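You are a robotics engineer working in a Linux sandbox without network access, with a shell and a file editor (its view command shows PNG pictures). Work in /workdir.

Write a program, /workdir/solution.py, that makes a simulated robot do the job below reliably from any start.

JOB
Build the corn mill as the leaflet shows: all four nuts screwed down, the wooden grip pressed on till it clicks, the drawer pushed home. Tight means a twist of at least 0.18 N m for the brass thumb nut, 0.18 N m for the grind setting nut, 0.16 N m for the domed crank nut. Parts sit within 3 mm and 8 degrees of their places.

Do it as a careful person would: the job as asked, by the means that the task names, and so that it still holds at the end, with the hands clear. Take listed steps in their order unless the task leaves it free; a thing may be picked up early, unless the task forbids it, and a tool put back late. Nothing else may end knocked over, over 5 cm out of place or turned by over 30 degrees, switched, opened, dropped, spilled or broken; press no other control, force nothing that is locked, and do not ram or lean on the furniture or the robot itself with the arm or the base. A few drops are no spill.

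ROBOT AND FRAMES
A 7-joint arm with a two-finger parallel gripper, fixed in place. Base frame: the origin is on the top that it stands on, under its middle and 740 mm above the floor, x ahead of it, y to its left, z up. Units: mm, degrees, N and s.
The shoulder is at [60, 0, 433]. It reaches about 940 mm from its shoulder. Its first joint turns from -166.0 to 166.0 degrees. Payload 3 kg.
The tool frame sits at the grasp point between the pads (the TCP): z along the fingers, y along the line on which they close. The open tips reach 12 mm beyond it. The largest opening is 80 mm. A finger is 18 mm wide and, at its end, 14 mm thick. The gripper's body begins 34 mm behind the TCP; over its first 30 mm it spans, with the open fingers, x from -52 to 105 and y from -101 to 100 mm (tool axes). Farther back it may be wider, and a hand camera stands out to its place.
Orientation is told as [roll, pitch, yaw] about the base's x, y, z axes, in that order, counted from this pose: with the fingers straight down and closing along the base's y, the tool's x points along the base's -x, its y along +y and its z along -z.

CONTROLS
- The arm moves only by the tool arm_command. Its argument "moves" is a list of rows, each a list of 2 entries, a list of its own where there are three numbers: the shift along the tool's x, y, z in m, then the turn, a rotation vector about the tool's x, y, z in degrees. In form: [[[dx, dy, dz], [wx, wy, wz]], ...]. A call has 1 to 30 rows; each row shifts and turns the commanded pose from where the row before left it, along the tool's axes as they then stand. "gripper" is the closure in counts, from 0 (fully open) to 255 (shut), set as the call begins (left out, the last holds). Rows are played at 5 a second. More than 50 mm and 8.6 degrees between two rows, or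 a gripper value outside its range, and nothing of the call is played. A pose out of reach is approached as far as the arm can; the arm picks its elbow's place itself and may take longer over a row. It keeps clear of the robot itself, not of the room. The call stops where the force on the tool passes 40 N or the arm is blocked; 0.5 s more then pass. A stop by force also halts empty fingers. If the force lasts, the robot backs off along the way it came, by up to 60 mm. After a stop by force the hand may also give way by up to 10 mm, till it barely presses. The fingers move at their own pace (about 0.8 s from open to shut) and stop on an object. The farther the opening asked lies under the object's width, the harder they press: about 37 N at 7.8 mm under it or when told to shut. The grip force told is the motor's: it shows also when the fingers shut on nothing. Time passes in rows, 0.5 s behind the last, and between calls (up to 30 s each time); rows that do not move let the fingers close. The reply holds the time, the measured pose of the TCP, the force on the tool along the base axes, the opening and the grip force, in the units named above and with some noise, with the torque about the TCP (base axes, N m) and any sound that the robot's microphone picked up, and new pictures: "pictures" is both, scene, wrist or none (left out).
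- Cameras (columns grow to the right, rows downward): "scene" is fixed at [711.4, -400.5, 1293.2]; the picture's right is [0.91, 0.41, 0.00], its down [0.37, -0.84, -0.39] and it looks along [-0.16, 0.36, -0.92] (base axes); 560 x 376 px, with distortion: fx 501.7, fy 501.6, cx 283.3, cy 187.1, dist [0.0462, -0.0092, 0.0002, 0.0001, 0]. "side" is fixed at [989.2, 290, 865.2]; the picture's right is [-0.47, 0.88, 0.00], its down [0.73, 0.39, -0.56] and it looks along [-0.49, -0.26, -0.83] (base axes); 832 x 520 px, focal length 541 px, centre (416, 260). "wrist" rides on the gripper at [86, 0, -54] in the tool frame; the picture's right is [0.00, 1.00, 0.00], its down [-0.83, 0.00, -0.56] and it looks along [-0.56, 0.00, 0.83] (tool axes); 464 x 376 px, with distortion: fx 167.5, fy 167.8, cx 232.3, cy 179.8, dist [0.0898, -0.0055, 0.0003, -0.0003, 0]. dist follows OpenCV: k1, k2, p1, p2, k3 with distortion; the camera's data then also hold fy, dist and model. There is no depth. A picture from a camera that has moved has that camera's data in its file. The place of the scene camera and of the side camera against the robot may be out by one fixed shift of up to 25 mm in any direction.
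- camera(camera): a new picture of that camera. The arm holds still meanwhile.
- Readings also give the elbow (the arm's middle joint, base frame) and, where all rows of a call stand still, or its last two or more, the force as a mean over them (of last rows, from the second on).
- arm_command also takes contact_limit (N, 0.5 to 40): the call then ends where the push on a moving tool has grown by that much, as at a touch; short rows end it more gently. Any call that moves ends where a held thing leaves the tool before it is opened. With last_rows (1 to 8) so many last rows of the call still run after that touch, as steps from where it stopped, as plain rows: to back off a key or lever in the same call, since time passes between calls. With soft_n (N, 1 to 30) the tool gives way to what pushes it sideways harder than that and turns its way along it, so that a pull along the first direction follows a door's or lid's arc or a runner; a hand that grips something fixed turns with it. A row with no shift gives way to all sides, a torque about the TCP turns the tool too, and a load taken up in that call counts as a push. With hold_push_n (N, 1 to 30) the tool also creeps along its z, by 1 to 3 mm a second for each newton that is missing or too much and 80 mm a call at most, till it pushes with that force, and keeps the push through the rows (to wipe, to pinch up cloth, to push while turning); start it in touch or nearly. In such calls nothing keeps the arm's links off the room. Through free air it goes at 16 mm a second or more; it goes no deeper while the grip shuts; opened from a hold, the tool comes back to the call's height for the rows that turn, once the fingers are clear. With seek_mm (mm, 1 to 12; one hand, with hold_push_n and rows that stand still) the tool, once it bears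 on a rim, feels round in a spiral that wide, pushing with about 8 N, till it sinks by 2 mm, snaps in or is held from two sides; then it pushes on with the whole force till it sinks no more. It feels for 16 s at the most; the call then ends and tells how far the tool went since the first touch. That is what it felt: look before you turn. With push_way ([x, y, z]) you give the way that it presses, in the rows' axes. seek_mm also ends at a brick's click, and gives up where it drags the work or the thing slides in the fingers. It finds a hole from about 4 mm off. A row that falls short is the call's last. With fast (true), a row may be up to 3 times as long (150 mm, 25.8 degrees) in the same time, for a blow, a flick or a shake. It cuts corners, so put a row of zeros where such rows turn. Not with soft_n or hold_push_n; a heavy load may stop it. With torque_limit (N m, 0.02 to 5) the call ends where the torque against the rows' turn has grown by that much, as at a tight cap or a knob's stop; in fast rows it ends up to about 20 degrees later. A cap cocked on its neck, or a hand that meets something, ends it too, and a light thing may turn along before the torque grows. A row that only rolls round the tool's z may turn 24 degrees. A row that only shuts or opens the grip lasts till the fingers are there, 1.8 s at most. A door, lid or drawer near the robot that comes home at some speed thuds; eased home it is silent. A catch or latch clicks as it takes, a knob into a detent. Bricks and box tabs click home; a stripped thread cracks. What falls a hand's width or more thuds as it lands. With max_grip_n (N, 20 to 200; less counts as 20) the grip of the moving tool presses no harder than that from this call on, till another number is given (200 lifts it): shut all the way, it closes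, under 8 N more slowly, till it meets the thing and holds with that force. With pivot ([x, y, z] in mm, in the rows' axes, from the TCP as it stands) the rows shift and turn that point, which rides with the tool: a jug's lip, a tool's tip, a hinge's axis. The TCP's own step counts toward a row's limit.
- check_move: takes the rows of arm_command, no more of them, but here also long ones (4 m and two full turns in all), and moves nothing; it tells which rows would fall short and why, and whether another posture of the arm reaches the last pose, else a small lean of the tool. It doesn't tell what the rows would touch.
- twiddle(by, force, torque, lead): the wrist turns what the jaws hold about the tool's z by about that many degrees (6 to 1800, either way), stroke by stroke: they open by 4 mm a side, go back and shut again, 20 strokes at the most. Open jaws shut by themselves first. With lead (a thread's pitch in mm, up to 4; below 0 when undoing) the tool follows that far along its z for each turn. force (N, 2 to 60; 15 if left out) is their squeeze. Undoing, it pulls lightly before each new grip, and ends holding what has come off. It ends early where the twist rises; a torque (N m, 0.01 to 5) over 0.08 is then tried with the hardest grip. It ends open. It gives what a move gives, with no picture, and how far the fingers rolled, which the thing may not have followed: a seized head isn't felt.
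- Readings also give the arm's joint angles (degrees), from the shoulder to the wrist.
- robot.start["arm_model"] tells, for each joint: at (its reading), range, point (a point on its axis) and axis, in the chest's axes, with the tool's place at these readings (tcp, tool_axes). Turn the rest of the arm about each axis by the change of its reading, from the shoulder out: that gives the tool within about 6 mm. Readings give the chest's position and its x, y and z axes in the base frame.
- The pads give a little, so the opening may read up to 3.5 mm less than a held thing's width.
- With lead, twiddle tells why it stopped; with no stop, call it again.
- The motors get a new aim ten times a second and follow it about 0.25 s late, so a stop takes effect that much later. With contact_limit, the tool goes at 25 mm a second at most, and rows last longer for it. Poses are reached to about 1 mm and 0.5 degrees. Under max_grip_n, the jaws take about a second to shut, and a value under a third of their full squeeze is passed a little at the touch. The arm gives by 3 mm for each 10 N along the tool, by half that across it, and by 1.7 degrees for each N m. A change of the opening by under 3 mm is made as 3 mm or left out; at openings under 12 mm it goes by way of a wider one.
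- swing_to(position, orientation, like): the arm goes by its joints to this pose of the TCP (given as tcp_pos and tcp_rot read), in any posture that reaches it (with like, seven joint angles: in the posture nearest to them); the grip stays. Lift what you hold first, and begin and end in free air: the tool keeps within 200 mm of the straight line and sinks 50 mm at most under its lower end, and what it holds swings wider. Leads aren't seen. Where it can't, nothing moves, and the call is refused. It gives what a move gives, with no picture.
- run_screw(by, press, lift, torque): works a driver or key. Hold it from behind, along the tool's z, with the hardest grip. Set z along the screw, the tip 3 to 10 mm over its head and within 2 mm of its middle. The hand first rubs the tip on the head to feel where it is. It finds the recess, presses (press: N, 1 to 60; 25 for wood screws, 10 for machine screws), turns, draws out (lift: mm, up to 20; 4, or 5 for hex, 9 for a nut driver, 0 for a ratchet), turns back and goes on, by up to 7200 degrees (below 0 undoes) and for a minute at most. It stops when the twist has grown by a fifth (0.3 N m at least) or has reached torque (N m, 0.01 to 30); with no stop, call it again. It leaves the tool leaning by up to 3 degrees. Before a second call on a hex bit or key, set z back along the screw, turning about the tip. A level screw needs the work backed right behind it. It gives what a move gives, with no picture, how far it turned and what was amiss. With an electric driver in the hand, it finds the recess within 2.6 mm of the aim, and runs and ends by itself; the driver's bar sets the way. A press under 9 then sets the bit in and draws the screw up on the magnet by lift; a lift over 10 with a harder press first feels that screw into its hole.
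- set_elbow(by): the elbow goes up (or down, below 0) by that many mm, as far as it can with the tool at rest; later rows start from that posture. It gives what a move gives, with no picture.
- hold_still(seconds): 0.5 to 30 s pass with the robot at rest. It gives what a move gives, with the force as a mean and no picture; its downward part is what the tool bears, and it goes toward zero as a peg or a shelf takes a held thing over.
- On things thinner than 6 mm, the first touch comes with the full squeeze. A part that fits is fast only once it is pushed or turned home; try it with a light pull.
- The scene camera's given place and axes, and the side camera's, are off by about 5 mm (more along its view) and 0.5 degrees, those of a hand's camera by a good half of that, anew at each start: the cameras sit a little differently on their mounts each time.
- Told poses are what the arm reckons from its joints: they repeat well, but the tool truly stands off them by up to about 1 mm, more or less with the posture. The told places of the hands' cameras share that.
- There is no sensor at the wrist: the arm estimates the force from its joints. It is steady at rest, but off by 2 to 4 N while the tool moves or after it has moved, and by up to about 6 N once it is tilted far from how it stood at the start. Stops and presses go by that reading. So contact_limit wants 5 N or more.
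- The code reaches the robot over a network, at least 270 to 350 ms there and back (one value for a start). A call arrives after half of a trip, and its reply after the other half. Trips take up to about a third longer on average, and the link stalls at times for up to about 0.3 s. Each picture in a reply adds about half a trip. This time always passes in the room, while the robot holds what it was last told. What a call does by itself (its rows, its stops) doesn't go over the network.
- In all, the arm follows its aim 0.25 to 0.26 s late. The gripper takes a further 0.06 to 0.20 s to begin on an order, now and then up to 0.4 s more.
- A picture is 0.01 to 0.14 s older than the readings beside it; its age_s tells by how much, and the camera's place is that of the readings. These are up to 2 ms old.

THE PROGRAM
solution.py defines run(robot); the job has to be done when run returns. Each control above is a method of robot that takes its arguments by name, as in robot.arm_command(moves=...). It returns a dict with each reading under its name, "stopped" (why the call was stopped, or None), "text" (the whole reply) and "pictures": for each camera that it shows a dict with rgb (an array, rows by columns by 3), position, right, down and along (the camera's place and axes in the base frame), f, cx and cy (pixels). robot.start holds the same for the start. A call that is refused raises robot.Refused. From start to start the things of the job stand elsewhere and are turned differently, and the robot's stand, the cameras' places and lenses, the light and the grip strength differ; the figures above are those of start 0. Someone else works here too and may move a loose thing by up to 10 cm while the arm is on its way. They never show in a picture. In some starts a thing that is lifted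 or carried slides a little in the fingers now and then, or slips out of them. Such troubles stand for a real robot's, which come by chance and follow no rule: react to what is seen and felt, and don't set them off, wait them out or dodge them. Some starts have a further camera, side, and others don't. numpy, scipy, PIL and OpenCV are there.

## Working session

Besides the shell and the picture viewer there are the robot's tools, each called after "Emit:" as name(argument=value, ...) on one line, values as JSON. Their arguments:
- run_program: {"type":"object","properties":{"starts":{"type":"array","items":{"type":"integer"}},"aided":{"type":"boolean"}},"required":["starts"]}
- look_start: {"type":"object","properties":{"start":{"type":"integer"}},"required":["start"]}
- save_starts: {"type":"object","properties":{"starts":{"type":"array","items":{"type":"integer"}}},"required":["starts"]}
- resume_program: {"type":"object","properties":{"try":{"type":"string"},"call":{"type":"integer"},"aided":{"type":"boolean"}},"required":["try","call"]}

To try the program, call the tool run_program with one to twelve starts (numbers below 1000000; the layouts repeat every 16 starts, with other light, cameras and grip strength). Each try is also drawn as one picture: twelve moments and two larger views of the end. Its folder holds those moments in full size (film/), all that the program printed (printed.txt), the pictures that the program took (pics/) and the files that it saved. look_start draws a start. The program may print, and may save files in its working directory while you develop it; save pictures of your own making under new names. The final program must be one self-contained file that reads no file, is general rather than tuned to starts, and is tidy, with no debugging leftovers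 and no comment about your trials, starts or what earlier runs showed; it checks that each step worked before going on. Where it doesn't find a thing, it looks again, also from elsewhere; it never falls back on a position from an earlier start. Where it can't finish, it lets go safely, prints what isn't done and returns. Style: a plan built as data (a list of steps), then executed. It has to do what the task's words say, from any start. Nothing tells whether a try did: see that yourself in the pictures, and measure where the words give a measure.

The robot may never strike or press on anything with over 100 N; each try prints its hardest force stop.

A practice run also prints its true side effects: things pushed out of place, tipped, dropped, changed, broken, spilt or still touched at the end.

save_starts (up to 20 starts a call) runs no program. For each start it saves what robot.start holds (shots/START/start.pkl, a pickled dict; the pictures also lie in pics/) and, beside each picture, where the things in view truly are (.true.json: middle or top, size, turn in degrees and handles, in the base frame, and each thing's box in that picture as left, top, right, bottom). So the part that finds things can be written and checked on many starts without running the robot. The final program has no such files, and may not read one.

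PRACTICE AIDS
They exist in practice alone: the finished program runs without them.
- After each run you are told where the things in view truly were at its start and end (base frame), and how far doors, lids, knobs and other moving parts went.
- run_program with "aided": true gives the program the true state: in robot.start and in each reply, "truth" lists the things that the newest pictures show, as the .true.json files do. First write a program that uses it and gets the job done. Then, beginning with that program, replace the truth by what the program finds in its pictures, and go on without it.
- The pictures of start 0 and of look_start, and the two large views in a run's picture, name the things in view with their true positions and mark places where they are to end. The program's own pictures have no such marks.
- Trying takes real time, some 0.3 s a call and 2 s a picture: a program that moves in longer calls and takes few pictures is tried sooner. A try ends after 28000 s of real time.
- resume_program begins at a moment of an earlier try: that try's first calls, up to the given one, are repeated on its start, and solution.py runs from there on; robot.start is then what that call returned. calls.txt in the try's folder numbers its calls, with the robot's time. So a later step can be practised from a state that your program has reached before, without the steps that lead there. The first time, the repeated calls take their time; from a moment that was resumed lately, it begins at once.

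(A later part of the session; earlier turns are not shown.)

```bash
cd /workdir && cat src/a_core.py src/b_hand.py src/c_shapes.py
```

```text
from collections.abc import Callable
from dataclasses import dataclass, field
from functools import cache, cached_property
from itertools import combinations, islice

import cv2
import numpy as np
from scipy import fft
from scipy.optimize import linear_sum_assignment
from scipy.spatial import ConvexHull
from scipy.spatial.transform import Rotation

# ---------------------------------------------------------------- poses (4 x 4 matrices, mm and degrees)

FAR = 2000.0
UP = np.array([0.0, 0.0, 1.0])
DOWN = np.diag([-1.0, 1.0, -1.0, 1.0])


def pose(x=0.0, y=0.0, z=0.0, yaw=0.0, pitch=0.0, roll=0.0):
    matrix = np.eye(4)
    matrix[:3, :3] = Rotation.from_euler("xyz", [roll, pitch, yaw], degrees=True).as_matrix()
    matrix[:3, 3] = x, y, z
    return matrix


def twist(vector):
    """The pose of a shift (first three numbers) and a rotation vector (last three)."""
    matrix = np.eye(4)
    matrix[:3, :3] = Rotation.from_rotvec(vector[3:], degrees=True).as_matrix()
    matrix[:3, 3] = vector[:3]
    return matrix


def untwist(matrix):
    return np.r_[matrix[:3, 3], Rotation.from_matrix(matrix[:3, :3]).as_rotvec(degrees=True)]


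def inverse(matrix):
    return np.linalg.inv(matrix)


def apply(matrix, points):
    return np.asarray(points, float) @ matrix[:3, :3].T + matrix[:3, 3]


def heading(matrix):
    return np.degrees(np.arctan2(matrix[1, 0], matrix[0, 0]))


def lean(matrix):
    return np.degrees(np.arccos(np.clip(matrix[2, 2], -1, 1)))


def gap(a, b):
    """How far apart two poses are, seen from above."""
    return np.linalg.norm(a[:2, 3] - b[:2, 3])


def wrap(angle, period=360.0):
    return (angle + period / 2) % period - period / 2


def unit(vector):
    return vector / (np.linalg.norm(vector, axis=-1, keepdims=True) + 1e-9)


# ---------------------------------------------------------------- outline models

def rectangle(x0, x1, y0, y1):
    return [(x0, y0), (x1, y0), (x1, y1), (x0, y1)]


def regular(sides, radius, phase=0.0, at=(0.0, 0.0)):
    angles = np.radians(phase + np.arange(sides) * 360.0 / sides)
    return np.c_[np.cos(angles), np.sin(angles)] * radius + at


class Shape:
    """A thing's creases and round flanks, with the convex solids that can hide them."""

    def __init__(self, spacing=2.0):
        self.spacing = spacing
        self.points, self.tangents = np.zeros((0, 3)), np.zeros((0, 3))
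        self.flanks, self.balls, self.solids, self.hulls = [], [], [], []

    def add(self, points, tangents):
        self.points = np.vstack([self.points, points])
        self.tangents = np.vstack([self.tangents, np.broadcast_to(tangents, np.shape(points))])
        return self

    def shares(self, length):
        count = max(2, int(length / self.spacing + 0.37))
        return ((np.arange(count) + 0.5) / count)[:, None]

    def line(self, a, b):
        a, b = np.array(a, float), np.array(b, float)
        return self.add(a + self.shares(np.linalg.norm(b - a)) * (b - a), unit(b - a))

    def loop(self, corners, z):
        for a, b in zip(corners, np.roll(corners, -1, axis=0)):
            self.line((*a, z), (*b, z))
        return self

    def circle(self, radius, z, at=(0.0, 0.0)):
        angle = 2 * np.pi * self.shares(max(2 * np.pi * radius, 12 * self.spacing))
        cos, sin = np.cos(angle), np.sin(angle)
        return self.add(np.c_[at[0] + radius * cos, at[1] + radius * sin, 0 * cos + z], np.c_[-sin, cos, 0 * cos])

    def solid(self, corners):
        hull = ConvexHull(corners)
        self.hulls.append(hull)
        self.solids.append(hull.equations[np.unique(hull.equations.round(4), axis=0, return_index=True)[1]])
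        return self

    @cached_property
    def corners(self):
        return np.vstack([hull.points for hull in self.hulls])

    @cached_property
    def cloud(self):
        """Points spread over the solids' faces: closely on small solids, loosely on large ones."""
        clouds = []
        for hull in self.hulls:
            spacing, points = np.clip(np.sqrt(hull.area) / 45, 2.5, 9), []
            for a, b, c in hull.points[hull.simplices]:
                count = int(np.linalg.norm([a - b, b - c, c - a], axis=1).max() / spacing) + 1
                u, v = np.array(np.triu_indices(count + 1))[..., None] / count
                points.extend(a + u * (b - a) + (1 - v) * (c - a))
            points = np.array(points)
            points = points[np.argsort(-np.abs((points - points.mean(axis=0)) / np.ptp(points, axis=0)).sum(axis=1))]
            clouds.append(points[np.unique(np.round(points / spacing), axis=0, return_index=True)[1]])
        return np.vstack(clouds)

    def way_out(self, place, points, direction, margin):
        """How far the solids at that place, grown by the margin, must go in a direction to leave the points behind."""
        across = unit(np.cross(direction, (1.0, 0.1, 0.0)))
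        axes = np.array([across, np.cross(direction, across), direction])
        own, theirs = axes @ apply(place, self.corners).T, axes @ points.T
        near = (theirs > own.min(axis=1)[:, None] - 1.5 * margin).all(axis=0)
        near &= (theirs < own.max(axis=1)[:, None] + 1.5 * margin)[:2].all(axis=0)
        points, way = apply(inverse(place), points[near]), 0.0
        for planes in self.solids if near.any() else ():
            rate = 1e-9 - planes[:, :3] @ (direction @ place[:3, :3])
            bounds = (margin - planes[:, 3:] - planes[:, :3] @ points.T) / rate[:, None]
            enter, leave = bounds[rate < 0].max(axis=0), bounds[rate > 0].min(axis=0)
            way = leave[leave > enter].max(initial=way)
        return way

    def block(self, corners, z0, z1):
        return self.solid([(*corner, z) for corner in corners for z in (z0, z1)])

    def prism(self, corners, z0, z1):
        for corner in corners:
            self.line((*corner, z0), (*corner, z1))
        return self.loop(corners, z0).loop(corners, z1).block(corners, z0, z1)

    def lathe(self, profile, at=(0.0, 0.0), rims=(0, -1)):
        """A turned form, from (radius, z) pairs going up; rims lists the pairs that show as creases."""
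        for (r0, z0), (r1, z1) in zip(profile, profile[1:]):
            self.flanks.append((at, r0, z0, r1, z1))
            self.solid([(*c, z) for r, z in ((r0, z0), (r1, z1)) for c in regular(14, r, 0, at)])
        for index in rims:
            self.circle(*profile[index], at)
        return self

    def ball(self, radius, z):
        self.balls.append((np.array([0.0, 0.0, z]), radius))
        rings = [(radius * np.cos(angle), z + radius * np.sin(angle)) for angle in np.radians([-70, -35, 0, 35, 70])]
        return self.solid([(*corner, height) for r, height in rings for corner in regular(10, r)])

    def edges(self, eye):
        """The creases, and the contours of flanks and balls as seen from the eye."""
        points, tangents = [self.points], [self.tangents]
        for centre, radius in self.balls:
            sight, share = unit(eye - centre), radius / np.linalg.norm(eye - centre)
            across = unit(np.cross(sight, (0.01, 0.02, 1.0)))
            angle = 2 * np.pi * self.shares(2 * np.pi * radius)
            spokes = np.cos(angle) * across + np.sin(angle) * np.cross(sight, across)
            points.append(centre + radius * (share * sight + np.sqrt(max(1 - share ** 2, 0)) * spokes))
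            tangents.append(np.cross(sight, spokes))
        for at, r0, z0, r1, z1 in self.flanks:
            towards = eye[:2] - at
            cosine = (r0 + (r1 - r0) * (eye[2] - z0) / (z1 - z0)) / (np.linalg.norm(towards) + 1e-9)
            for side in (-1, 1) if abs(cosine) < 0.97 else ():
                angle = np.arctan2(towards[1], towards[0]) + side * np.arccos(cosine)
                a, b = (np.array([at[0] + r * np.cos(angle), at[1] + r * np.sin(angle), z])
                        for r, z in ((r0, z0), (r1, z1)))
                points.append(a + self.shares(np.hypot(r1 - r0, z1 - z0)) * (b - a))
                tangents.append(np.broadcast_to(unit(b - a), points[-1].shape))
        return np.vstack(points), np.vstack(tangents)

    def cuts(self, points, eye, margin):
        """The share of each point's way to the eye that lies behind the solids, grown by the margin."""
        share = np.zeros(len(points))
        for planes in self.solids:
            start = points @ planes[:, :3].T + planes[:, 3] - margin
            end = eye @ planes[:, :3].T + planes[:, 3] - margin
            crossing = start / np.where(np.abs(start - end) < 1e-9, 1e-9, start - end)
            enter = np.where(start > 0, np.where(end > 0, 2.0, crossing), 0.0).max(axis=1)
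            leave = np.where((start <= 0) & (end > 0), crossing, 1.0).min(axis=1)
            share = np.maximum(share, leave * (enter < leave))
        return share

    def hides(self, points, eye, margin=-0.25):
        return self.cuts(points, eye, margin) > 0


# ---------------------------------------------------------------- pictures

class View:
    """A picture with its camera; a hand camera's view also knows where the tool stood."""

    def __init__(self, picture, tool=None, opening=None):
        self.rgb = np.asarray(picture["rgb"])
        self.image = cv2.GaussianBlur(self.rgb.astype(np.float32), (0, 0), 0.6)
        axes = np.array([picture["right"], picture["down"], picture["along"]], float).T
        self.told = np.eye(4)
        self.told[:3, :3] = Rotation.from_matrix(axes).as_matrix()
        self.told[:3, 3] = picture["position"]
        self.focal = np.array([picture["f"], picture.get("fy", picture["f"])])
        self.centre = np.array([picture["cx"], picture["cy"]])
        self.dist = np.array(picture.get("dist", np.zeros(5)), float)
        self.tool, self.opening = tool, opening
        self.camera = self.told
        self.depth = np.full(self.rgb.shape[:2], FAR)
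        self.change = np.zeros(self.rgb.shape[:2], np.float32)
        darkest = self.image.min(axis=2)
        white = self.image[darkest >= np.percentile(darkest, 85)].mean(axis=0)
        self.tint = np.float32(np.log((self.image + 10) / (white + 10)) @ [[1, 0, 0], [-1, -1, 1], [0, 1, 0]])

    @cached_property
    def calm(self):
        """Near 1 where the picture is plain, near 0 on edges."""
        logs = np.log(self.image + 25)
        return 1 / (1 + (cv2.Sobel(logs, -1, 1, 0) ** 2 + cv2.Sobel(logs, -1, 0, 1) ** 2).sum(axis=2) / 0.36)

    def compare(self, earlier):
        """Notes how much each pixel has changed (0 to 1) since an earlier view from the same place."""
        now, before = np.log(self.image + 25), np.log(earlier.image + 25)
        now -= np.median(now - before, axis=(0, 1))
        beyond = np.maximum(now - cv2.dilate(before, None), cv2.erode(before, None) - now).clip(0).sum(axis=2)
        self.change = np.where(earlier.depth < FAR, 0.25, beyond ** 2 / (beyond ** 2 + 0.3 ** 2)).astype(np.float32)
        return self

    def correct(self, mount):
        self.camera = self.told @ mount
        return self

    def pixels(self, local):
        """The pixels of points given in the camera's own axes."""
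        depth = np.maximum(local[..., 2], 1.0)
        x, y = np.clip(local[..., 0] / depth, -2, 2), np.clip(local[..., 1] / depth, -2, 2)
        k1, k2, p1, p2, k3 = self.dist
        r2 = x * x + y * y
        gain = 1 + r2 * (k1 + r2 * (k2 + r2 * k3))
        bent = np.stack([x * gain + 2 * p1 * x * y + p2 * (r2 + 2 * x * x),
                         y * gain + p1 * (r2 + 2 * y * y) + 2 * p2 * x * y], axis=-1)
        return bent * self.focal + self.centre

    def project(self, points):
        return self.pixels(apply(inverse(self.camera), points))

    def inside(self, pixels, border=3):
        height, width = self.rgb.shape[:2]
        return ((pixels >= border) & (pixels <= (width - 1 - border, height - 1 - border))).all(axis=-1)

    def sample(self, pixels, image=None):
        pixels = pixels.astype(np.float32)
        return cv2.remap(self.image if image is None else image, pixels[..., 0], pixels[..., 1],
                         cv2.INTER_CUBIC, borderMode=cv2.BORDER_REPLICATE)

    def covers(self, others):
        """The things that may stand in the line of sight: the given ones, and the hand."""
        hand_parts = () if self.tool is None else (PALM_COVER, fingers(round(self.opening)))
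        return [*others, *((shape, self.tool) for shape in hand_parts)]

    def mask(self, others=()):
        """Notes how deep each pixel sees before it meets the hand or one of the others."""
        height, width = self.rgb.shape[:2]
        pixels = np.dstack(np.meshgrid(np.arange(2.0, width, 4), np.arange(2.0, height, 4)))
        rays = cv2.undistortPoints(((pixels - self.centre) / self.focal).reshape(-1, 1, 2), np.eye(3), self.dist)
        far = apply(self.camera, FAR * np.c_[rays[:, 0], np.ones(len(rays))])
        cut = np.zeros(len(far))
        for other, there in self.covers(others):
            back = inverse(there)
            cut = np.maximum(cut, other.cuts(apply(back, far), apply(back, self.camera[:3, 3]), 2.0))
        cut = cv2.resize(cut.reshape(pixels.shape[:2]), (width, height), interpolation=cv2.INTER_NEAREST)
        self.depth = FAR * (1 - cv2.dilate(cut, np.ones((5, 5))))
        return self

    def sees(self, points):
        """The points' pixels, and which of them are in plain sight."""
        local = apply(inverse(self.camera), points)
        pixels = self.pixels(local)
        inside = self.inside(pixels)
        column, row = np.moveaxis(pixels * inside[..., None], -1, 0).astype(int)
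        return pixels, inside & (local[..., 2] > 30) & (local[..., 2] < self.depth[row, column] + 6)

    def distance(self, place):
        return np.linalg.norm(self.camera[:3, 3] - place[:3, 3])

    def outline(self, shape, place, others=()):
        """The shape's visible edge points (in its own axes), their pixels and their normals."""
        eye = self.camera[:3, 3]
        own_eye = apply(inverse(place), eye)
        points, tangents = shape.edges(own_eye)
        world = apply(place, points)
        pixels = self.project(world)
        along = self.project(apply(place, points + 0.5 * tangents)) - pixels
        keep = self.inside(pixels) & ~shape.hides(points, own_eye)
        keep &= (world - eye) @ self.camera[:3, 2] > 20
        for other, there in self.covers(others):
            back = inverse(there)
            keep &= ~other.hides(apply(back, world), apply(back, eye), 0.8)
        return np.flatnonzero(keep), points[keep], pixels[keep], unit(along[keep]) @ [[0, 1], [-1, 0]]

    def find_edges(self, pixels, normals, reach):
        """How far along each normal the nearest clear edge lies, and how clear it is (0 to 1)."""
        steps = np.arange(-np.ceil(2 * reach) - 2, np.ceil(2 * reach) + 2.5) / 2
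        profile = self.sample(pixels[:, None] + steps[:, None] * normals[:, None])
        slope = np.linalg.norm(profile[:, 2:] - profile[:, :-2], axis=2)
        before, middle, after = slope[:, :-2], slope[:, 1:-1], slope[:, 2:]
        peaks = (middle >= before) & (middle > after)
        merit = peaks * np.sqrt(middle) * np.exp(-(steps[2:-2] / reach) ** 2)
        rows, best = np.arange(len(pixels)), merit.argmax(axis=1)
        before, middle, after = before[rows, best], middle[rows, best], after[rows, best]
        offset = steps[2:-2][best] + 0.25 * (before - after) / np.minimum(before - 2 * middle + after, -1e-6)
        found = peaks[rows, best]
        return np.where(found, offset, 0.0), found * middle ** 2 / (middle ** 2 + 8.0 ** 2)


# ---------------------------------------------------------------- the hand, in the tool's axes

@cache
def fingers(opening):
    shape = Shape()
    for side in (-1, 1):
        def level(z, inner, outer, half):
            return [(x, side * (opening / 2 + y), z) for x in (-half, half) for y in (inner, outer)]
        shape.solid(level(12.5, -0.5, 14.5, 9.5) + level(-10, -0.5, 18, 9.5))
        shape.solid(level(-6, 2, 18, 9.5) + level(-40, 6, 28, 11))
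    return shape


def palm_shape():
    """The gripper's body with the box on its one side, the camera on its other, and the wrist."""
    bar = [(17, 96, -33.5), (19, 101, -55), (24, 103, -80), (32, 103, -100), (32, 103, -130)]
    shape = Shape().solid([(sx * x, sy * y, z) for x, y, z in bar for sx in (-1, 1) for sy in (-1, 1)])
    shape.block(rectangle(-53, -20, -25, 25), -100, -41).block(rectangle(75, 107, -20, 20), -100, -48)
    return shape.block(rectangle(20, 90, -18, 18), -110, -70).block(regular(8, 62), -280, -110)


PALM = palm_shape()
PALM_COVER = Shape().block(rectangle(-32, 32, -104, 104), -90, -37)


# ---------------------------------------------------------------- the kit

BOARD, STUD_X, CRANK_LENGTH = 8.0, 83.1, 104.5
FLOORS = (0.0, BOARD, 80.0, 91.5, 108.5)  # the table, the kit's boards, the mill's plate and socket, the hopper's wings
STOREYS = (4.0, 84.0, 109.0)  # the floors, as far as a picture from afar tells them apart


def body_shape():
    """Origin on the table under the spindle; the drawer's opening faces -y."""
    shape = Shape(3.0)
    shape.prism(rectangle(-98.3, 98.3, -65.9, 65.9), 74.5, 80)
    shape.prism(rectangle(-99.8, 99.8, -84.8, 75.1), 0, 11)
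    shape.prism(rectangle(-80.7, 80.7, -65, 65), 12, 74.5)
    slot = [(-45.4, -65, 12), (-45.4, -65, 58), (45.4, -65, 58), (45.4, -65, 12)]
    for a, b in zip(slot, slot[1:]):
        shape.line(a, b)
    shape.spacing = 1.5
    shape.lathe([(39.3, 80), (39.3, 91.5)]).loop(regular(6, 32.0, 30), 91.5)
    for x in (-STUD_X, STUD_X):
        shape.lathe([(12.9, 80), (10, 87), (10, 103.6)], (x, 0)).lathe([(2.5, 103.6), (2.5, 125)], (x, 0), (-1,))
    shape.lathe([(4.9, 82), (4.9, 167)], rims=(-1,)).prism(regular(4, 5.0, 45), 167, 176.5)
    return shape.lathe([(2.9, 176.5), (2.9, 191.5)], rims=(-1,))


def drawer_shape():
    """Origin under the middle of the front panel's inner face; the box runs along +y."""
    shape = Shape(2.5).prism(rectangle(-43.6, 43.6, 0, 116), 0, 43).loop(rectangle(-38.9, 38.9, 0, 110.5), 43)
    return shape.prism(rectangle(-49, 49, -8, 0), 0, 44.5)


def spring_shape():
    return Shape(1.5).lathe([(8.6, 1.2), (8.6, 14.8)]).circle(5.6, 1.2).circle(5.6, 14.8)


def ring_shape():
    shape = Shape(2.0).loop(regular(6, 30, 30), 0.5).loop(regular(6, 29.2, 30), 23.7).circle(19.8, 23.7)
    for corner in regular(6, 30, 30):
        shape.line((*corner, 1), (*corner, 23))
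    return shape.circle(19.8, 0.5).block(regular(6, 30, 30), 0.5, 23)


def hopper_shape():
    shape = Shape(2.0).lathe([(22, 5.5), (45.8, 28.4), (45.8, 41.8)], rims=(1, 2)).circle(43.4, 41.8)
    for side in (-1, 1):
        shape.prism(rectangle(side * 31, side * 96, -11.9, 11.9), 0, 4.5).circle(3.6, 4.5, (side * STUD_X, 0))
    return shape


def crank_shape():
    """Origin under the square hole; the arm runs along +x."""
    shape = Shape(1.5).lathe([(12.7, 0), (12.7, 11.5)]).loop(regular(4, 5.1, 45), 11.5)
    shape.prism(rectangle(11, CRANK_LENGTH - 8, -6.9, 6.9), 1.2, 9.6)
    end = (CRANK_LENGTH, 0)
    return shape.lathe([(11, 1), (11, 9.6)], end).lathe([(4, 9.6), (4, 27)], end, (-1,))


def nut_shape(bore, collar, collar_height, head, height):
    shape = Shape(1.5).lathe([(collar, 0), (collar, collar_height)], rims=(0,)).circle(bore, 0)
    return shape.lathe([(head, collar_height), (head, height)]).circle(bore, height)


def domed_nut_shape():
    shape = Shape(1.5).lathe([(7.7, 0), (7.7, 3.5)], rims=(0,)).circle(3.1, 0)
    return shape.lathe([(11.5, 3.5), (11.5, 14.8)], rims=(0,)).ball(10.8, 12.5)


def grip_shape():
    return Shape(1.5).lathe([(9.2, 0), (9.8, 6.2), (14.9, 21.6)], rims=(0,)).ball(14.5, 25.7)


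def leaflet_shape():
    """Origin under the middle of the lower edge; the sheet leans back towards +y."""
    shape = Shape(6.0).solid([(x, y, z) for x in (-210, 210) for y, z in ((0, 0), (0, 4), (150, 264), (195, 0))])
    for side in (-210, 210):
        shape.line((side, 0, 4), (side, 150, 264))
    return shape.line((-210, 0, 4), (210, 0, 4)).line((-200, 50, 90.7), (200, 50, 90.7))


def spots(radius, z):
    return [(*corner, z) for corner in regular(8, radius, 10)]


@dataclass(frozen=True, eq=False)
class Kind:
    """What a part looks like. The tint is log red/green, log blue/green and log green/white, at the probes."""
    name: str
    shape: Shape
    probes: list
    tint: tuple
    tint_spread: tuple = (0.06, 0.07, 0.3)
    period: float = 0.0  # the turn after which it looks the same; 0 for a round part
    laid_out: float = BOARD  # the height at which it stands in the kit
    tumbles: tuple = ()  # the ways other than upright in which it can lie, as (pitch, roll)
    two_faced: bool = False  # whether it is the same upside down

    @cached_property
    def middle(self):
        return (self.shape.corners.min(axis=0) + self.shape.corners.max(axis=0)) / 2

    def foot(self, place):
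        return apply(place, self.shape.corners)[:, 2].min()

    def rests(self, floor, propped=()):
        """Its poses on a level floor, and those in which it is propped up by the given angles."""
        angles = [(0, 0), *self.tumbles, *((pitch, 0) for pitch in propped)]
        turns = [pose(pitch=pitch, roll=roll) @ pose(*-self.middle) for pitch, roll in angles]
        return [pose(z=floor - self.foot(turn)) @ turn for turn in turns]

    def upright(self, place, floor):
        """The pose in which it would stand on that floor, with its middle over the same spot."""
        return pose(*apply(place, self.middle)[:2], floor, heading(place)) @ pose(*-self.middle[:2])

    def face_up(self, place):
        flipped = place @ pose(*self.middle, pitch=180) @ pose(*-self.middle)
        return flipped if self.two_faced and lean(place) > 90 else place

    def slack(self, across, up=0.0, tip=0.0, turn=4.0):
        return np.array([across, across, up, tip, tip, turn if self.period else 0.0])


BODY = Kind("body", body_shape(), [(x, y, 80) for x in (-60, -45, 45, 60) for y in (-50, -25, 25, 50)],
            (-0.1, -0.02, -1.05), (0.07, 0.07, 0.45), 360, 0.0)
LEAFLET = Kind("leaflet", leaflet_shape(), [(x, y, 4 + 1.73 * y) for x in range(-200, 201, 25) for y in (5, 12)],
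               (0, 0, -0.15), (0.07, 0.07, 0.35), 360, 0.0)
DRAWER = Kind("drawer", drawer_shape(), [(x, y, 30) for x in (-30, 0, 30) for y in (15, 45, 75, 100)],
              (0.26, -0.37, -0.9), (0.08, 0.12, 0.35), 360)
SPRING = Kind("spring", spring_shape(), spots(5, 8),
              (0.01, 0, -0.65), (0.06, 0.07, 0.4), tumbles=((90, 0),), two_faced=True)
RING = Kind("ring burr", ring_shape(), spots(23, 20),
            (0, 0.01, -0.7), (0.06, 0.07, 0.5), 60, tumbles=((90, 0),), two_faced=True)
CONE = Kind("cone burr", Shape(1.5).lathe([(16.6, 0), (9.1, 23), (9.1, 54)]).circle(5.3, 54),
            spots(7, 12) + spots(6, 35), (0.03, -0.01, -0.8), tumbles=((98, 0),))
HOPPER = Kind("hopper", hopper_shape(), spots(36, 28) + [(x, 0, 4) for x in (-70, -60, 60, 70)],
              (1.05, -0.09, -1.45), (0.3, 0.15, 0.5), 180, 14.0)
THUMB_NUT = Kind("thumb nut", nut_shape(3.1, 6, 5.5, 12.3, 16.2), spots(8, 12),
                 (0.21, -0.8, -0.8), (0.12, 0.25, 0.9), tumbles=((90, 0), (180, 0)))
GRIND_NUT = Kind("grind nut", nut_shape(5, 9.8, 4, 20.3, 15.2), spots(13, 12),
                 (0.02, 0.04, -1.4), (0.07, 0.08, 0.4), tumbles=((90, 0), (180, 0)))
CRANK = Kind("crank", crank_shape(), [(x, 0, 7) for x in range(15, 100, 10)],
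             (-0.05, 0, -0.9), (0.07, 0.07, 0.4), 360, 18.0, tumbles=((0, 92), (0, -92)))
DOMED_NUT = Kind("domed nut", domed_nut_shape(), spots(4, 15),
                 (0.02, -0.02, -0.45), tumbles=((90, 0), (150, 0)))
GRIP = Kind("wooden grip", grip_shape(), spots(7, 24),
            (0.24, -0.37, -0.5), (0.06, 0.11, 0.35), tumbles=((77, 0),))
```

```bash
cd /workdir && cat src/d_fit.py src/d_gfind.py src/e_arm.py
```

```text
# ---------------------------------------------------------------- fitting outlines to pictures

def fit(views, shape, place, slack, reaches=(4, 3, 2, 2, 1.5, 1.5), others=(), mount=None):
    """Pulls the shape's outline onto the pictures' edges.

    slack gives, for the shape's three shifts and three turns, how far each may be off (0 holds it).
    With a mount, the hand camera's seat is fitted too. Returns the place, the share of the outline
    that lies on edges, and the mount."""
    slack = np.r_[slack, np.zeros(6) if mount is None else (4, 4, 4, 0.6, 0.6, 0.6)]
    free = np.flatnonzero(slack)
    nudges = [twist(np.eye(6)[index % 6] * 1e-3) for index in free]
    start, moved, support = (place, mount), np.zeros(12), 0.0
    for reach in reaches:
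        slopes, offsets, clarity = [], [], []
        for view in views:
            if mount is not None:
                view.correct(mount)
            _, points, pixels, normals = view.outline(shape, place, others)
            if len(points) < 8:
                continue
            seen = inverse(view.camera) @ place
            shifted = [seen @ nudge if index < 6 else inverse(nudge) @ seen for index, nudge in zip(free, nudges)]
            slopes.append(np.array([((view.pixels(apply(matrix, points)) - pixels) * normals).sum(axis=1) * 1e3
                                    for matrix in shifted]).T)
            offset, clear = view.find_edges(pixels, normals, reach)
            offsets.append(offset)
            clarity.append(clear)
        if not slopes:
            return place, 0.0, mount
        slopes, offsets, clarity = np.vstack(slopes), np.hstack(offsets), np.hstack(clarity)
        step, stiffness = np.zeros(len(free)), 1.0 / slack[free] ** 2
        for _ in range(5):
            weight = clarity / (1 + ((offsets - slopes @ step) / (0.35 * reach)) ** 2) ** 2
            step = np.linalg.solve(slopes.T @ (slopes * weight[:, None]) + np.diag(stiffness),
                                   slopes.T @ (weight * offsets) - stiffness * moved[free])
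        moved[free] += step
        place = start[0] @ twist(moved[:6])
        mount = None if mount is None else start[1] @ twist(moved[6:])
        support = float(np.mean(clarity * (np.abs(offsets - slopes @ step) < 0.8)))
    return place, support, mount


def hunt(views, shape, starts, slack, others=(), rounds=3):
    """The best fit from the starts, begun anew close by for as long as that betters it, as (support, place)."""
    best = -1.0, None
    for _ in range(rounds + 1):
        place, support, _ = max((fit(views, shape, start, slack, others=others) for start in starts),
                                key=lambda result: result[1])
        if support < best[0] + 0.015:
            break
        best = support, place
        starts = [place @ twist(sign * step) for step in np.diag(slack) if step.any() for sign in (-1, 1)]
    return best


def hunt_along(views, shape, place, direction, slack, others=()):
    """The best fit at the place or, where that is clearly better, some way off it in that direction."""
    there = hunt(views, shape, [place], slack, others)
    beyond = hunt(views, shape, [pose(*direction * way) @ place for way in (4, 8, 12, 16)], slack, others)
    return there if there[0] + 0.07 > beyond[0] else beyond


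# ---------------------------------------------------------------- searching pictures for a part

def likeness(kind, tint):
    return 1 / (1 + (((tint - kind.tint) / kind.tint_spread) ** 2).sum(axis=-1) / 6) ** 2


def probed(view, kind, place, image):
    """The image's values on the part, where the view shows it."""
    pixels, seen = view.sees(apply(place, [kind.probes]))
    return view.sample(pixels, image)[seen]


def showing(views, kind, place):
    """The views that show the part, the nearest first."""
    views = [view for view in views if view.sees(apply(place, kind.probes))[1].mean() > 0.5]
    return sorted(views, key=lambda view: view.distance(place))


def colour_match(views, kind, place):
    tints = [np.median(probed(view, kind, place, view.tint), axis=0) for view in showing(views, kind, place)]
    return float(likeness(kind, np.median(tints, axis=0))) if tints else 0.0


def newness(views, kind, place):
    changes = [probed(view, kind, place, view.change).mean() for view in showing(views, kind, place)]
    return float(np.sum(changes) / (len(changes) + 0.5))


def standing_out(views, kind, place):
    """How free of edges the pictures are just round the part's outline (0 to 1)."""
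    calm = []
    for view in views:
        local = apply(inverse(view.camera) @ place, kind.shape.corners)
        outline = cv2.convexHull(np.int32(view.pixels(local).round()))
        inner, outer = (cv2.polylines(cv2.fillConvexPoly(np.zeros(view.depth.shape, np.uint8), outline, 1),
                                      [outline], True, 1, width) for width in (4, 10))
        calm.extend(view.calm[(outer > inner) & (view.depth > local[:, 2].min())])
    return float(np.mean(calm)) if calm else 0.0


def best_first(pairs):
    return sorted(pairs, key=lambda pair: -pair[0])


class Search:
    """Looks for parts in a square of the table, in all the given views at once."""

    def __init__(self, views, middle, half, cell=2.0, others=()):
        self.views, self.cell, self.others, self.layers = [view.mask(others) for view in views], cell, others, {}
        self.steps = cell * np.arange(fft.next_fast_len(int(2 * half / cell)))
        self.corner = np.array(middle[:2], float) - self.steps[-1] / 2
        x, y = np.meshgrid(*(2 * [np.linspace(-1, 1, len(self.steps))]))
        self.odds = np.clip(3.7 - 3 * np.hypot(x, y), 0, 1)
        relief = np.zeros(self.odds.shape)
        for shape, place in others:
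            points = apply(place, shape.cloud)
            np.maximum.at(relief, self.cell_of(points), points[:, 2])
        self.relief = cv2.dilate(relief, np.ones((2 * int(6 / cell) + 1,) * 2))

    def cell_of(self, points):
        cells = np.round((points[..., :2] - self.corner) / self.cell).astype(int)
        return tuple(np.clip(cells, 0, len(self.steps) - 1).T[::-1])

    def layer(self, height):
        """The views laid onto a level plane: the edges' doubled angles (as a spectrum), the tints and the change."""
        if height not in self.layers:
            x, y = np.meshgrid(self.corner[0] + self.steps, self.corner[1] + self.steps)
            grid = np.dstack([x, y, 0 * x + height])
            edges, tints, change, weights = 0j * x, 0 * grid, 0 * x, 0 * x + 1e-9
            for view in self.views:
                local, (pixels, seen) = apply(inverse(view.camera), grid), view.sees(grid)
                fineness = np.minimum(view.focal[0] / np.maximum(local[..., 2], 1), 1.0)
                steepness = np.clip((view.camera[2, 3] - height) / np.linalg.norm(local, axis=2), 0, 1)
                weight = seen * (fineness * steepness) ** 2
                flat = view.sample(pixels, np.log(view.image + 25))
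                slope = cv2.Sobel(flat, -1, 1, 0) + 1j * cv2.Sobel(flat, -1, 0, 1)
                edges += weight * (slope ** 2).sum(axis=2) / ((np.abs(slope) ** 2).sum(axis=2) + 0.36)
                tints += weight[..., None] * view.sample(pixels, view.tint)
                change += weight * view.sample(pixels, view.change)
                weights += weight
            self.layers[height] = (fft.fft2(np.complex64(edges / (weights + 0.03))), tints / weights[..., None],
                                   change / (weights + 0.03))
        return self.layers[height]

    def pattern(self, places, values):
        image = np.zeros((len(self.steps),) * 2, np.complex64)
        cells = places / self.cell
        np.add.at(image, (np.round(cells.imag).astype(int), np.round(cells.real).astype(int)), values)
        return np.conj(fft.fft2(image))

    def guesses(self, kind, rest, count):
        """Where the outline and the colour of a part that rests that way match best from above, as (score, place)."""
        eye = apply(inverse(rest), FAR * UP)
        points, tangents = kind.shape.edges(eye)
        keep = (np.abs(tangents @ rest[2, :3]) < 0.5) & ~kind.shape.hides(points, eye, -1.0)
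        points, tangents, probes = apply(rest, points[keep]), tangents[keep] @ rest[:3, :3].T, apply(rest, kind.probes)
        places, normals, levels = points[:, :2] @ (1, 1j), tangents[:, :2] @ (1j, -1), 8 * np.round(points[:, 2] / 8)
        _, tints, change = self.layer(8 * np.round(probes[:, 2].mean() / 8))
        colours = fft.fft2(np.float32(likeness(kind, tints) + 1.5 * change))
        odds = self.odds * (np.abs(self.relief - kind.foot(rest)) < 19)
        period = kind.period if abs(rest[2, 2]) > 0.99 else 360
        yaws = np.arange(0, period or 1, np.degrees(min(2.5 * self.cell / np.abs(places).max(), 0.4)))
        scores = []
        for turn in np.exp(1j * np.radians(yaws)):
            spectrum = colours * self.pattern(probes[:, :2] @ (1, 1j) * turn, 0.4 / len(probes))
            for level in np.unique(levels):
                mine = levels == level
                spectrum += self.layer(level)[0] * self.pattern(places[mine] * turn,
                                                                (normals[mine] * turn) ** 2 / len(places))
            scores.append(cv2.GaussianBlur(fft.ifft2(spectrum).real, (0, 0), 0.7) * odds)
        scores, apart = np.array(scores), int(12 / self.cell)
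        for _ in range(count):
            index, row, column = np.unravel_index(scores.argmax(), scores.shape)
            if scores.max() > 0:
                yield scores.max(), pose(*self.corner + self.steps[[column, row]], 0, yaws[index]) @ rest
            alike = np.abs(wrap(yaws - yaws[index], period or 360)) < 40
            scores[alike, max(row - apart, 0):row + apart + 1, max(column - apart, 0):column + apart + 1] = -1

    def weigh(self, kind, place, slack):
        """Fits a guess to the nearest views that show it; returns its merit and its place."""
        views = showing(self.views, kind, place)[:4]
        if not views:
            return 0.0, place
        scale = max(1.0, views[0].focal[0] / views[0].distance(place))
        place, support, _ = fit(views, kind.shape, place, slack, np.array([4, 3, 2, 1.5]) * scale, self.others)
        looks = (0.3 + 0.7 * colour_match(views, kind, place)) * standing_out(views, kind, place)
        witnesses = (len(views) / min(len(self.views), 4)) ** 0.3
        return support * looks * witnesses * self.odds[self.cell_of(place[:3, 3])], place

    def find(self, kind, count):
        """(merit, place) pairs for a part that stands as it was laid out, the best first."""
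        guesses = self.guesses(kind, pose(z=kind.laid_out), count)
        return best_first(self.weigh(kind, place, kind.slack(6)) for _, place in guesses)

    def find_stray(self, kind, count, propped=()):
        """(merit, place) pairs for a part that may lie in any way, on the table or on the mill."""
        rests = [rest for floor in STOREYS if floor < self.relief.max() + 19 for rest in kind.rests(floor, propped)]
        guesses = best_first(guess for rest in rests for guess in self.guesses(kind, rest, count))
        return best_first(self.weigh(kind, place, kind.slack(5, 5, 10)) for _, place in guesses[:30])


# ---------------------------------------------------------------- the arm

SHOULDER = np.array([60.0, 0.0])
CROSSING_HEIGHT = 260.0


class Trouble(Exception):
    """Something did not go as it should."""


def hand(point, yaw, pitch=0.0, roll=0.0):
    """The tool's pose with the fingers down. At yaw 0 they close along y and the camera looks towards +x."""
    return pose(*point, yaw, pitch, roll) @ DOWN


def raised(matrix, height):
    return pose(z=height) @ matrix


def backed(tool, way):
    return tool @ pose(z=-way)


def tilt(tool):
    return lean(tool @ DOWN)


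def bearing(point):
    return np.degrees(np.arctan2(point[1] - SHOULDER[1], point[0] - SHOULDER[0]))


def to_polar(tool):
    """Distance and bearing from the shoulder, height, the wrist's turn, and the tilt as a rotation vector."""
    azimuth = bearing(tool[:3, 3])
    turn = Rotation.from_matrix((pose(yaw=-azimuth) @ tool @ DOWN)[:3, :3])
    _, _, z, w = turn.as_quat()
    spin = wrap(np.degrees(2 * np.arctan2(z, w)) - 60) + 60
    leaning = (turn * Rotation.from_euler("z", -spin, degrees=True)).as_rotvec(degrees=True)
    return np.array([np.linalg.norm(tool[:2, 3] - SHOULDER), azimuth, tool[2, 3], spin, *leaning[:2]])


def from_polar(polar):
    distance, azimuth, height, spin, tilt_x, tilt_y = polar
    return pose(*SHOULDER, 0, azimuth) @ twist([distance, 0, height, tilt_x, tilt_y, 0]) @ pose(yaw=spin) @ DOWN


def strain(tool):
    """How awkward a pose is for the arm: by its tilt, the wrist's distance and the wrist's turn."""
    distance = np.linalg.norm(backed(tool, 210)[:2, 3] - SHOULDER)
    spin = abs(to_polar(tool)[3] - 45)
    return (tilt(tool) + 0.02 * abs(distance - 480) + max(abs(distance - 480) - 280, 0)
            + 0.03 * spin + max(spin - 140, 0))


def line_path(start, end, step=30.0, turn=7.0):
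    """Poses along the straight line, one for each row."""
    rotation = untwist(inverse(start) @ end)[3:]
    shift = end[:3, 3] - start[:3, 3]
    count = int(np.ceil(max(np.linalg.norm(shift) / step, np.linalg.norm(rotation) / turn, 1e-6)))
    return [pose(*shift * share) @ start @ twist(np.r_[0, 0, 0, rotation * share])
            for share in np.arange(1, count + 1) / count]


def arc_path(start, end, step=42.0, turn=7.5):
    """Poses on a way round the robot's foot, with the wrist turning the way that its joint allows."""
    a, b = to_polar(start), to_polar(end)
    change = b - a
    length = np.linalg.norm([change[0], np.radians(change[1]) * max(a[0], b[0]), change[2]])
    angle = np.linalg.norm([change[1] + change[3], *change[4:]]) + 0.3 * abs(change[1])
    count = int(np.ceil(max(length / step, angle / turn, 1e-6)))
    return [from_polar(a + change * share) for share in np.arange(1, count + 1) / count]


def above(tool):
    """The pose over the given one from which the hand can cross the table."""
    polar = to_polar(tool)
    polar[0], polar[2] = np.clip(polar[0], 330, 700), max(polar[2], CROSSING_HEIGHT)
    return from_polar(polar)


def route(start, end):
    return line_path(start, above(start)) + arc_path(above(start), above(end)) + line_path(above(end), end)


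def rows_of(start, path):
    """The rows for a path, and the pose that they end at. The robot takes shifts in whole tenths of a mm."""
    rows = []
    for end in path:
        step = untwist(inverse(start) @ end)
        shift, turn = step[:3].round(1), step[3:].round(2)
        rows.append([(shift / 1000).tolist(), turn.tolist()])
        start = start @ twist(np.r_[shift, turn])
    return rows, start


def nearest_on(path, tool):
    fine = [between for a, b in zip(path, path[1:]) for between in line_path(a, b, 0.1)]
    return min(fine, key=lambda between: np.linalg.norm(between[:3, 3] - tool[:3, 3]))


def closure(opening):
    return int(round(255 * (1 - opening / 80)))


class Arm:
    """Keeps track of the commanded pose (aim) and the measured one (tool)."""

    def __init__(self, robot):
        self.robot, self.snapped = robot, False
        self.read(robot.start)
        self.aim = self.tool

    def read(self, reply):
        self.reply = reply
        roll, pitch, yaw = reply["tcp_rot"]
        self.tool = hand(reply["tcp_pos"], yaw, pitch, roll)
        self.opening = reply["gripper_width"]
        self.snapped |= "snap" in str(reply.get("heard"))

    def call(self, control, **arguments):
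        """Runs a control that moves the arm in its own way."""
        self.read(getattr(self.robot, control)(**arguments))
        self.aim = self.tool
        return self.reply

    def follow(self, path, **options):
        """Plays the poses as rows; tells whether the arm got through them."""
        for first in range(0, len(path), 30):
            piece = path[first:first + 30]
            start, (rows, self.aim) = self.aim, rows_of(self.aim, piece)
            self.read(self.robot.arm_command(moves=rows, **options))
            if self.reply["stopped"] or "out of reach" in self.reply["text"]:
                on_line = "on the row's line" in self.reply["text"]
                self.aim = nearest_on([start, *piece], self.tool) if on_line else self.tool
                return False
        if "hold_push_n" in options or "soft_n" in options:
            self.aim = self.tool
        return True

    def line(self, end, step=30.0, turn=7.0, rest=0, **options):
        return self.follow(line_path(self.aim, end, step, turn) + [end] * rest, **options)

    def move(self, path, tolerance=10.0, **options):
        """Follows a path through free air and comes to rest at its end."""
        if not self.follow(path + path[-1:], **options):
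            if self.reply["stopped"] or np.linalg.norm(untwist(inverse(self.tool) @ path[-1])) > tolerance:
                raise Trouble(f"the arm did not get there ({self.reply['stopped'] or 'out of reach'})")
        note("landed", (self.tool[:3, 3] - path[-1][:3, 3]).round(1), change(path[-1], self.tool)[3:])
        self.aim = self.tool

    def go(self, end, **options):
        self.move(line_path(self.aim, end), **options)

    def travel(self, end, **options):
        self.move(route(self.aim, end), **options)

    def reaches(self, *paths):
        """Whether the arm could follow the paths, one after the other."""
        share = 30 // len(paths)
        rows, _ = rows_of(self.aim, [tool for path in paths for tool in path[::-len(path) // share][::-1]])
        try:
            return "every row is in reach" in self.robot.check_move(moves=rows)["text"]
        except self.robot.Refused:
            return False

    def unwind(self):
        """Gives the arm a plain posture again where its upper arm has come to be twisted."""
        if abs(self.reply["joint angles"][2]) > 60:
            azimuth = bearing(self.aim[:3, 3])
            self.go(above(self.aim), tolerance=FAR)
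            self.move(arc_path(self.aim, from_polar([540, azimuth, 380, 45, 0, 0])), tolerance=40)
            self.call("swing_to", position=self.reply["tcp_pos"], orientation=self.reply["tcp_rot"],
                      like=[azimuth, 0, 0, 125, 0, 35, -45])

    def jaws(self, opening):
        self.follow([self.aim], gripper=closure(opening))

    def rolling(self, angle, lead):
        """A path that waits for the jaws, then rolls about the tool's axis as a screw of that lead does."""
        shares = np.linspace(0, 1, int(np.ceil(abs(angle) / 23.5)) + 1)
        return [self.aim @ pose(z=lead * angle * share / 360, yaw=angle * share) for share in shares]
```

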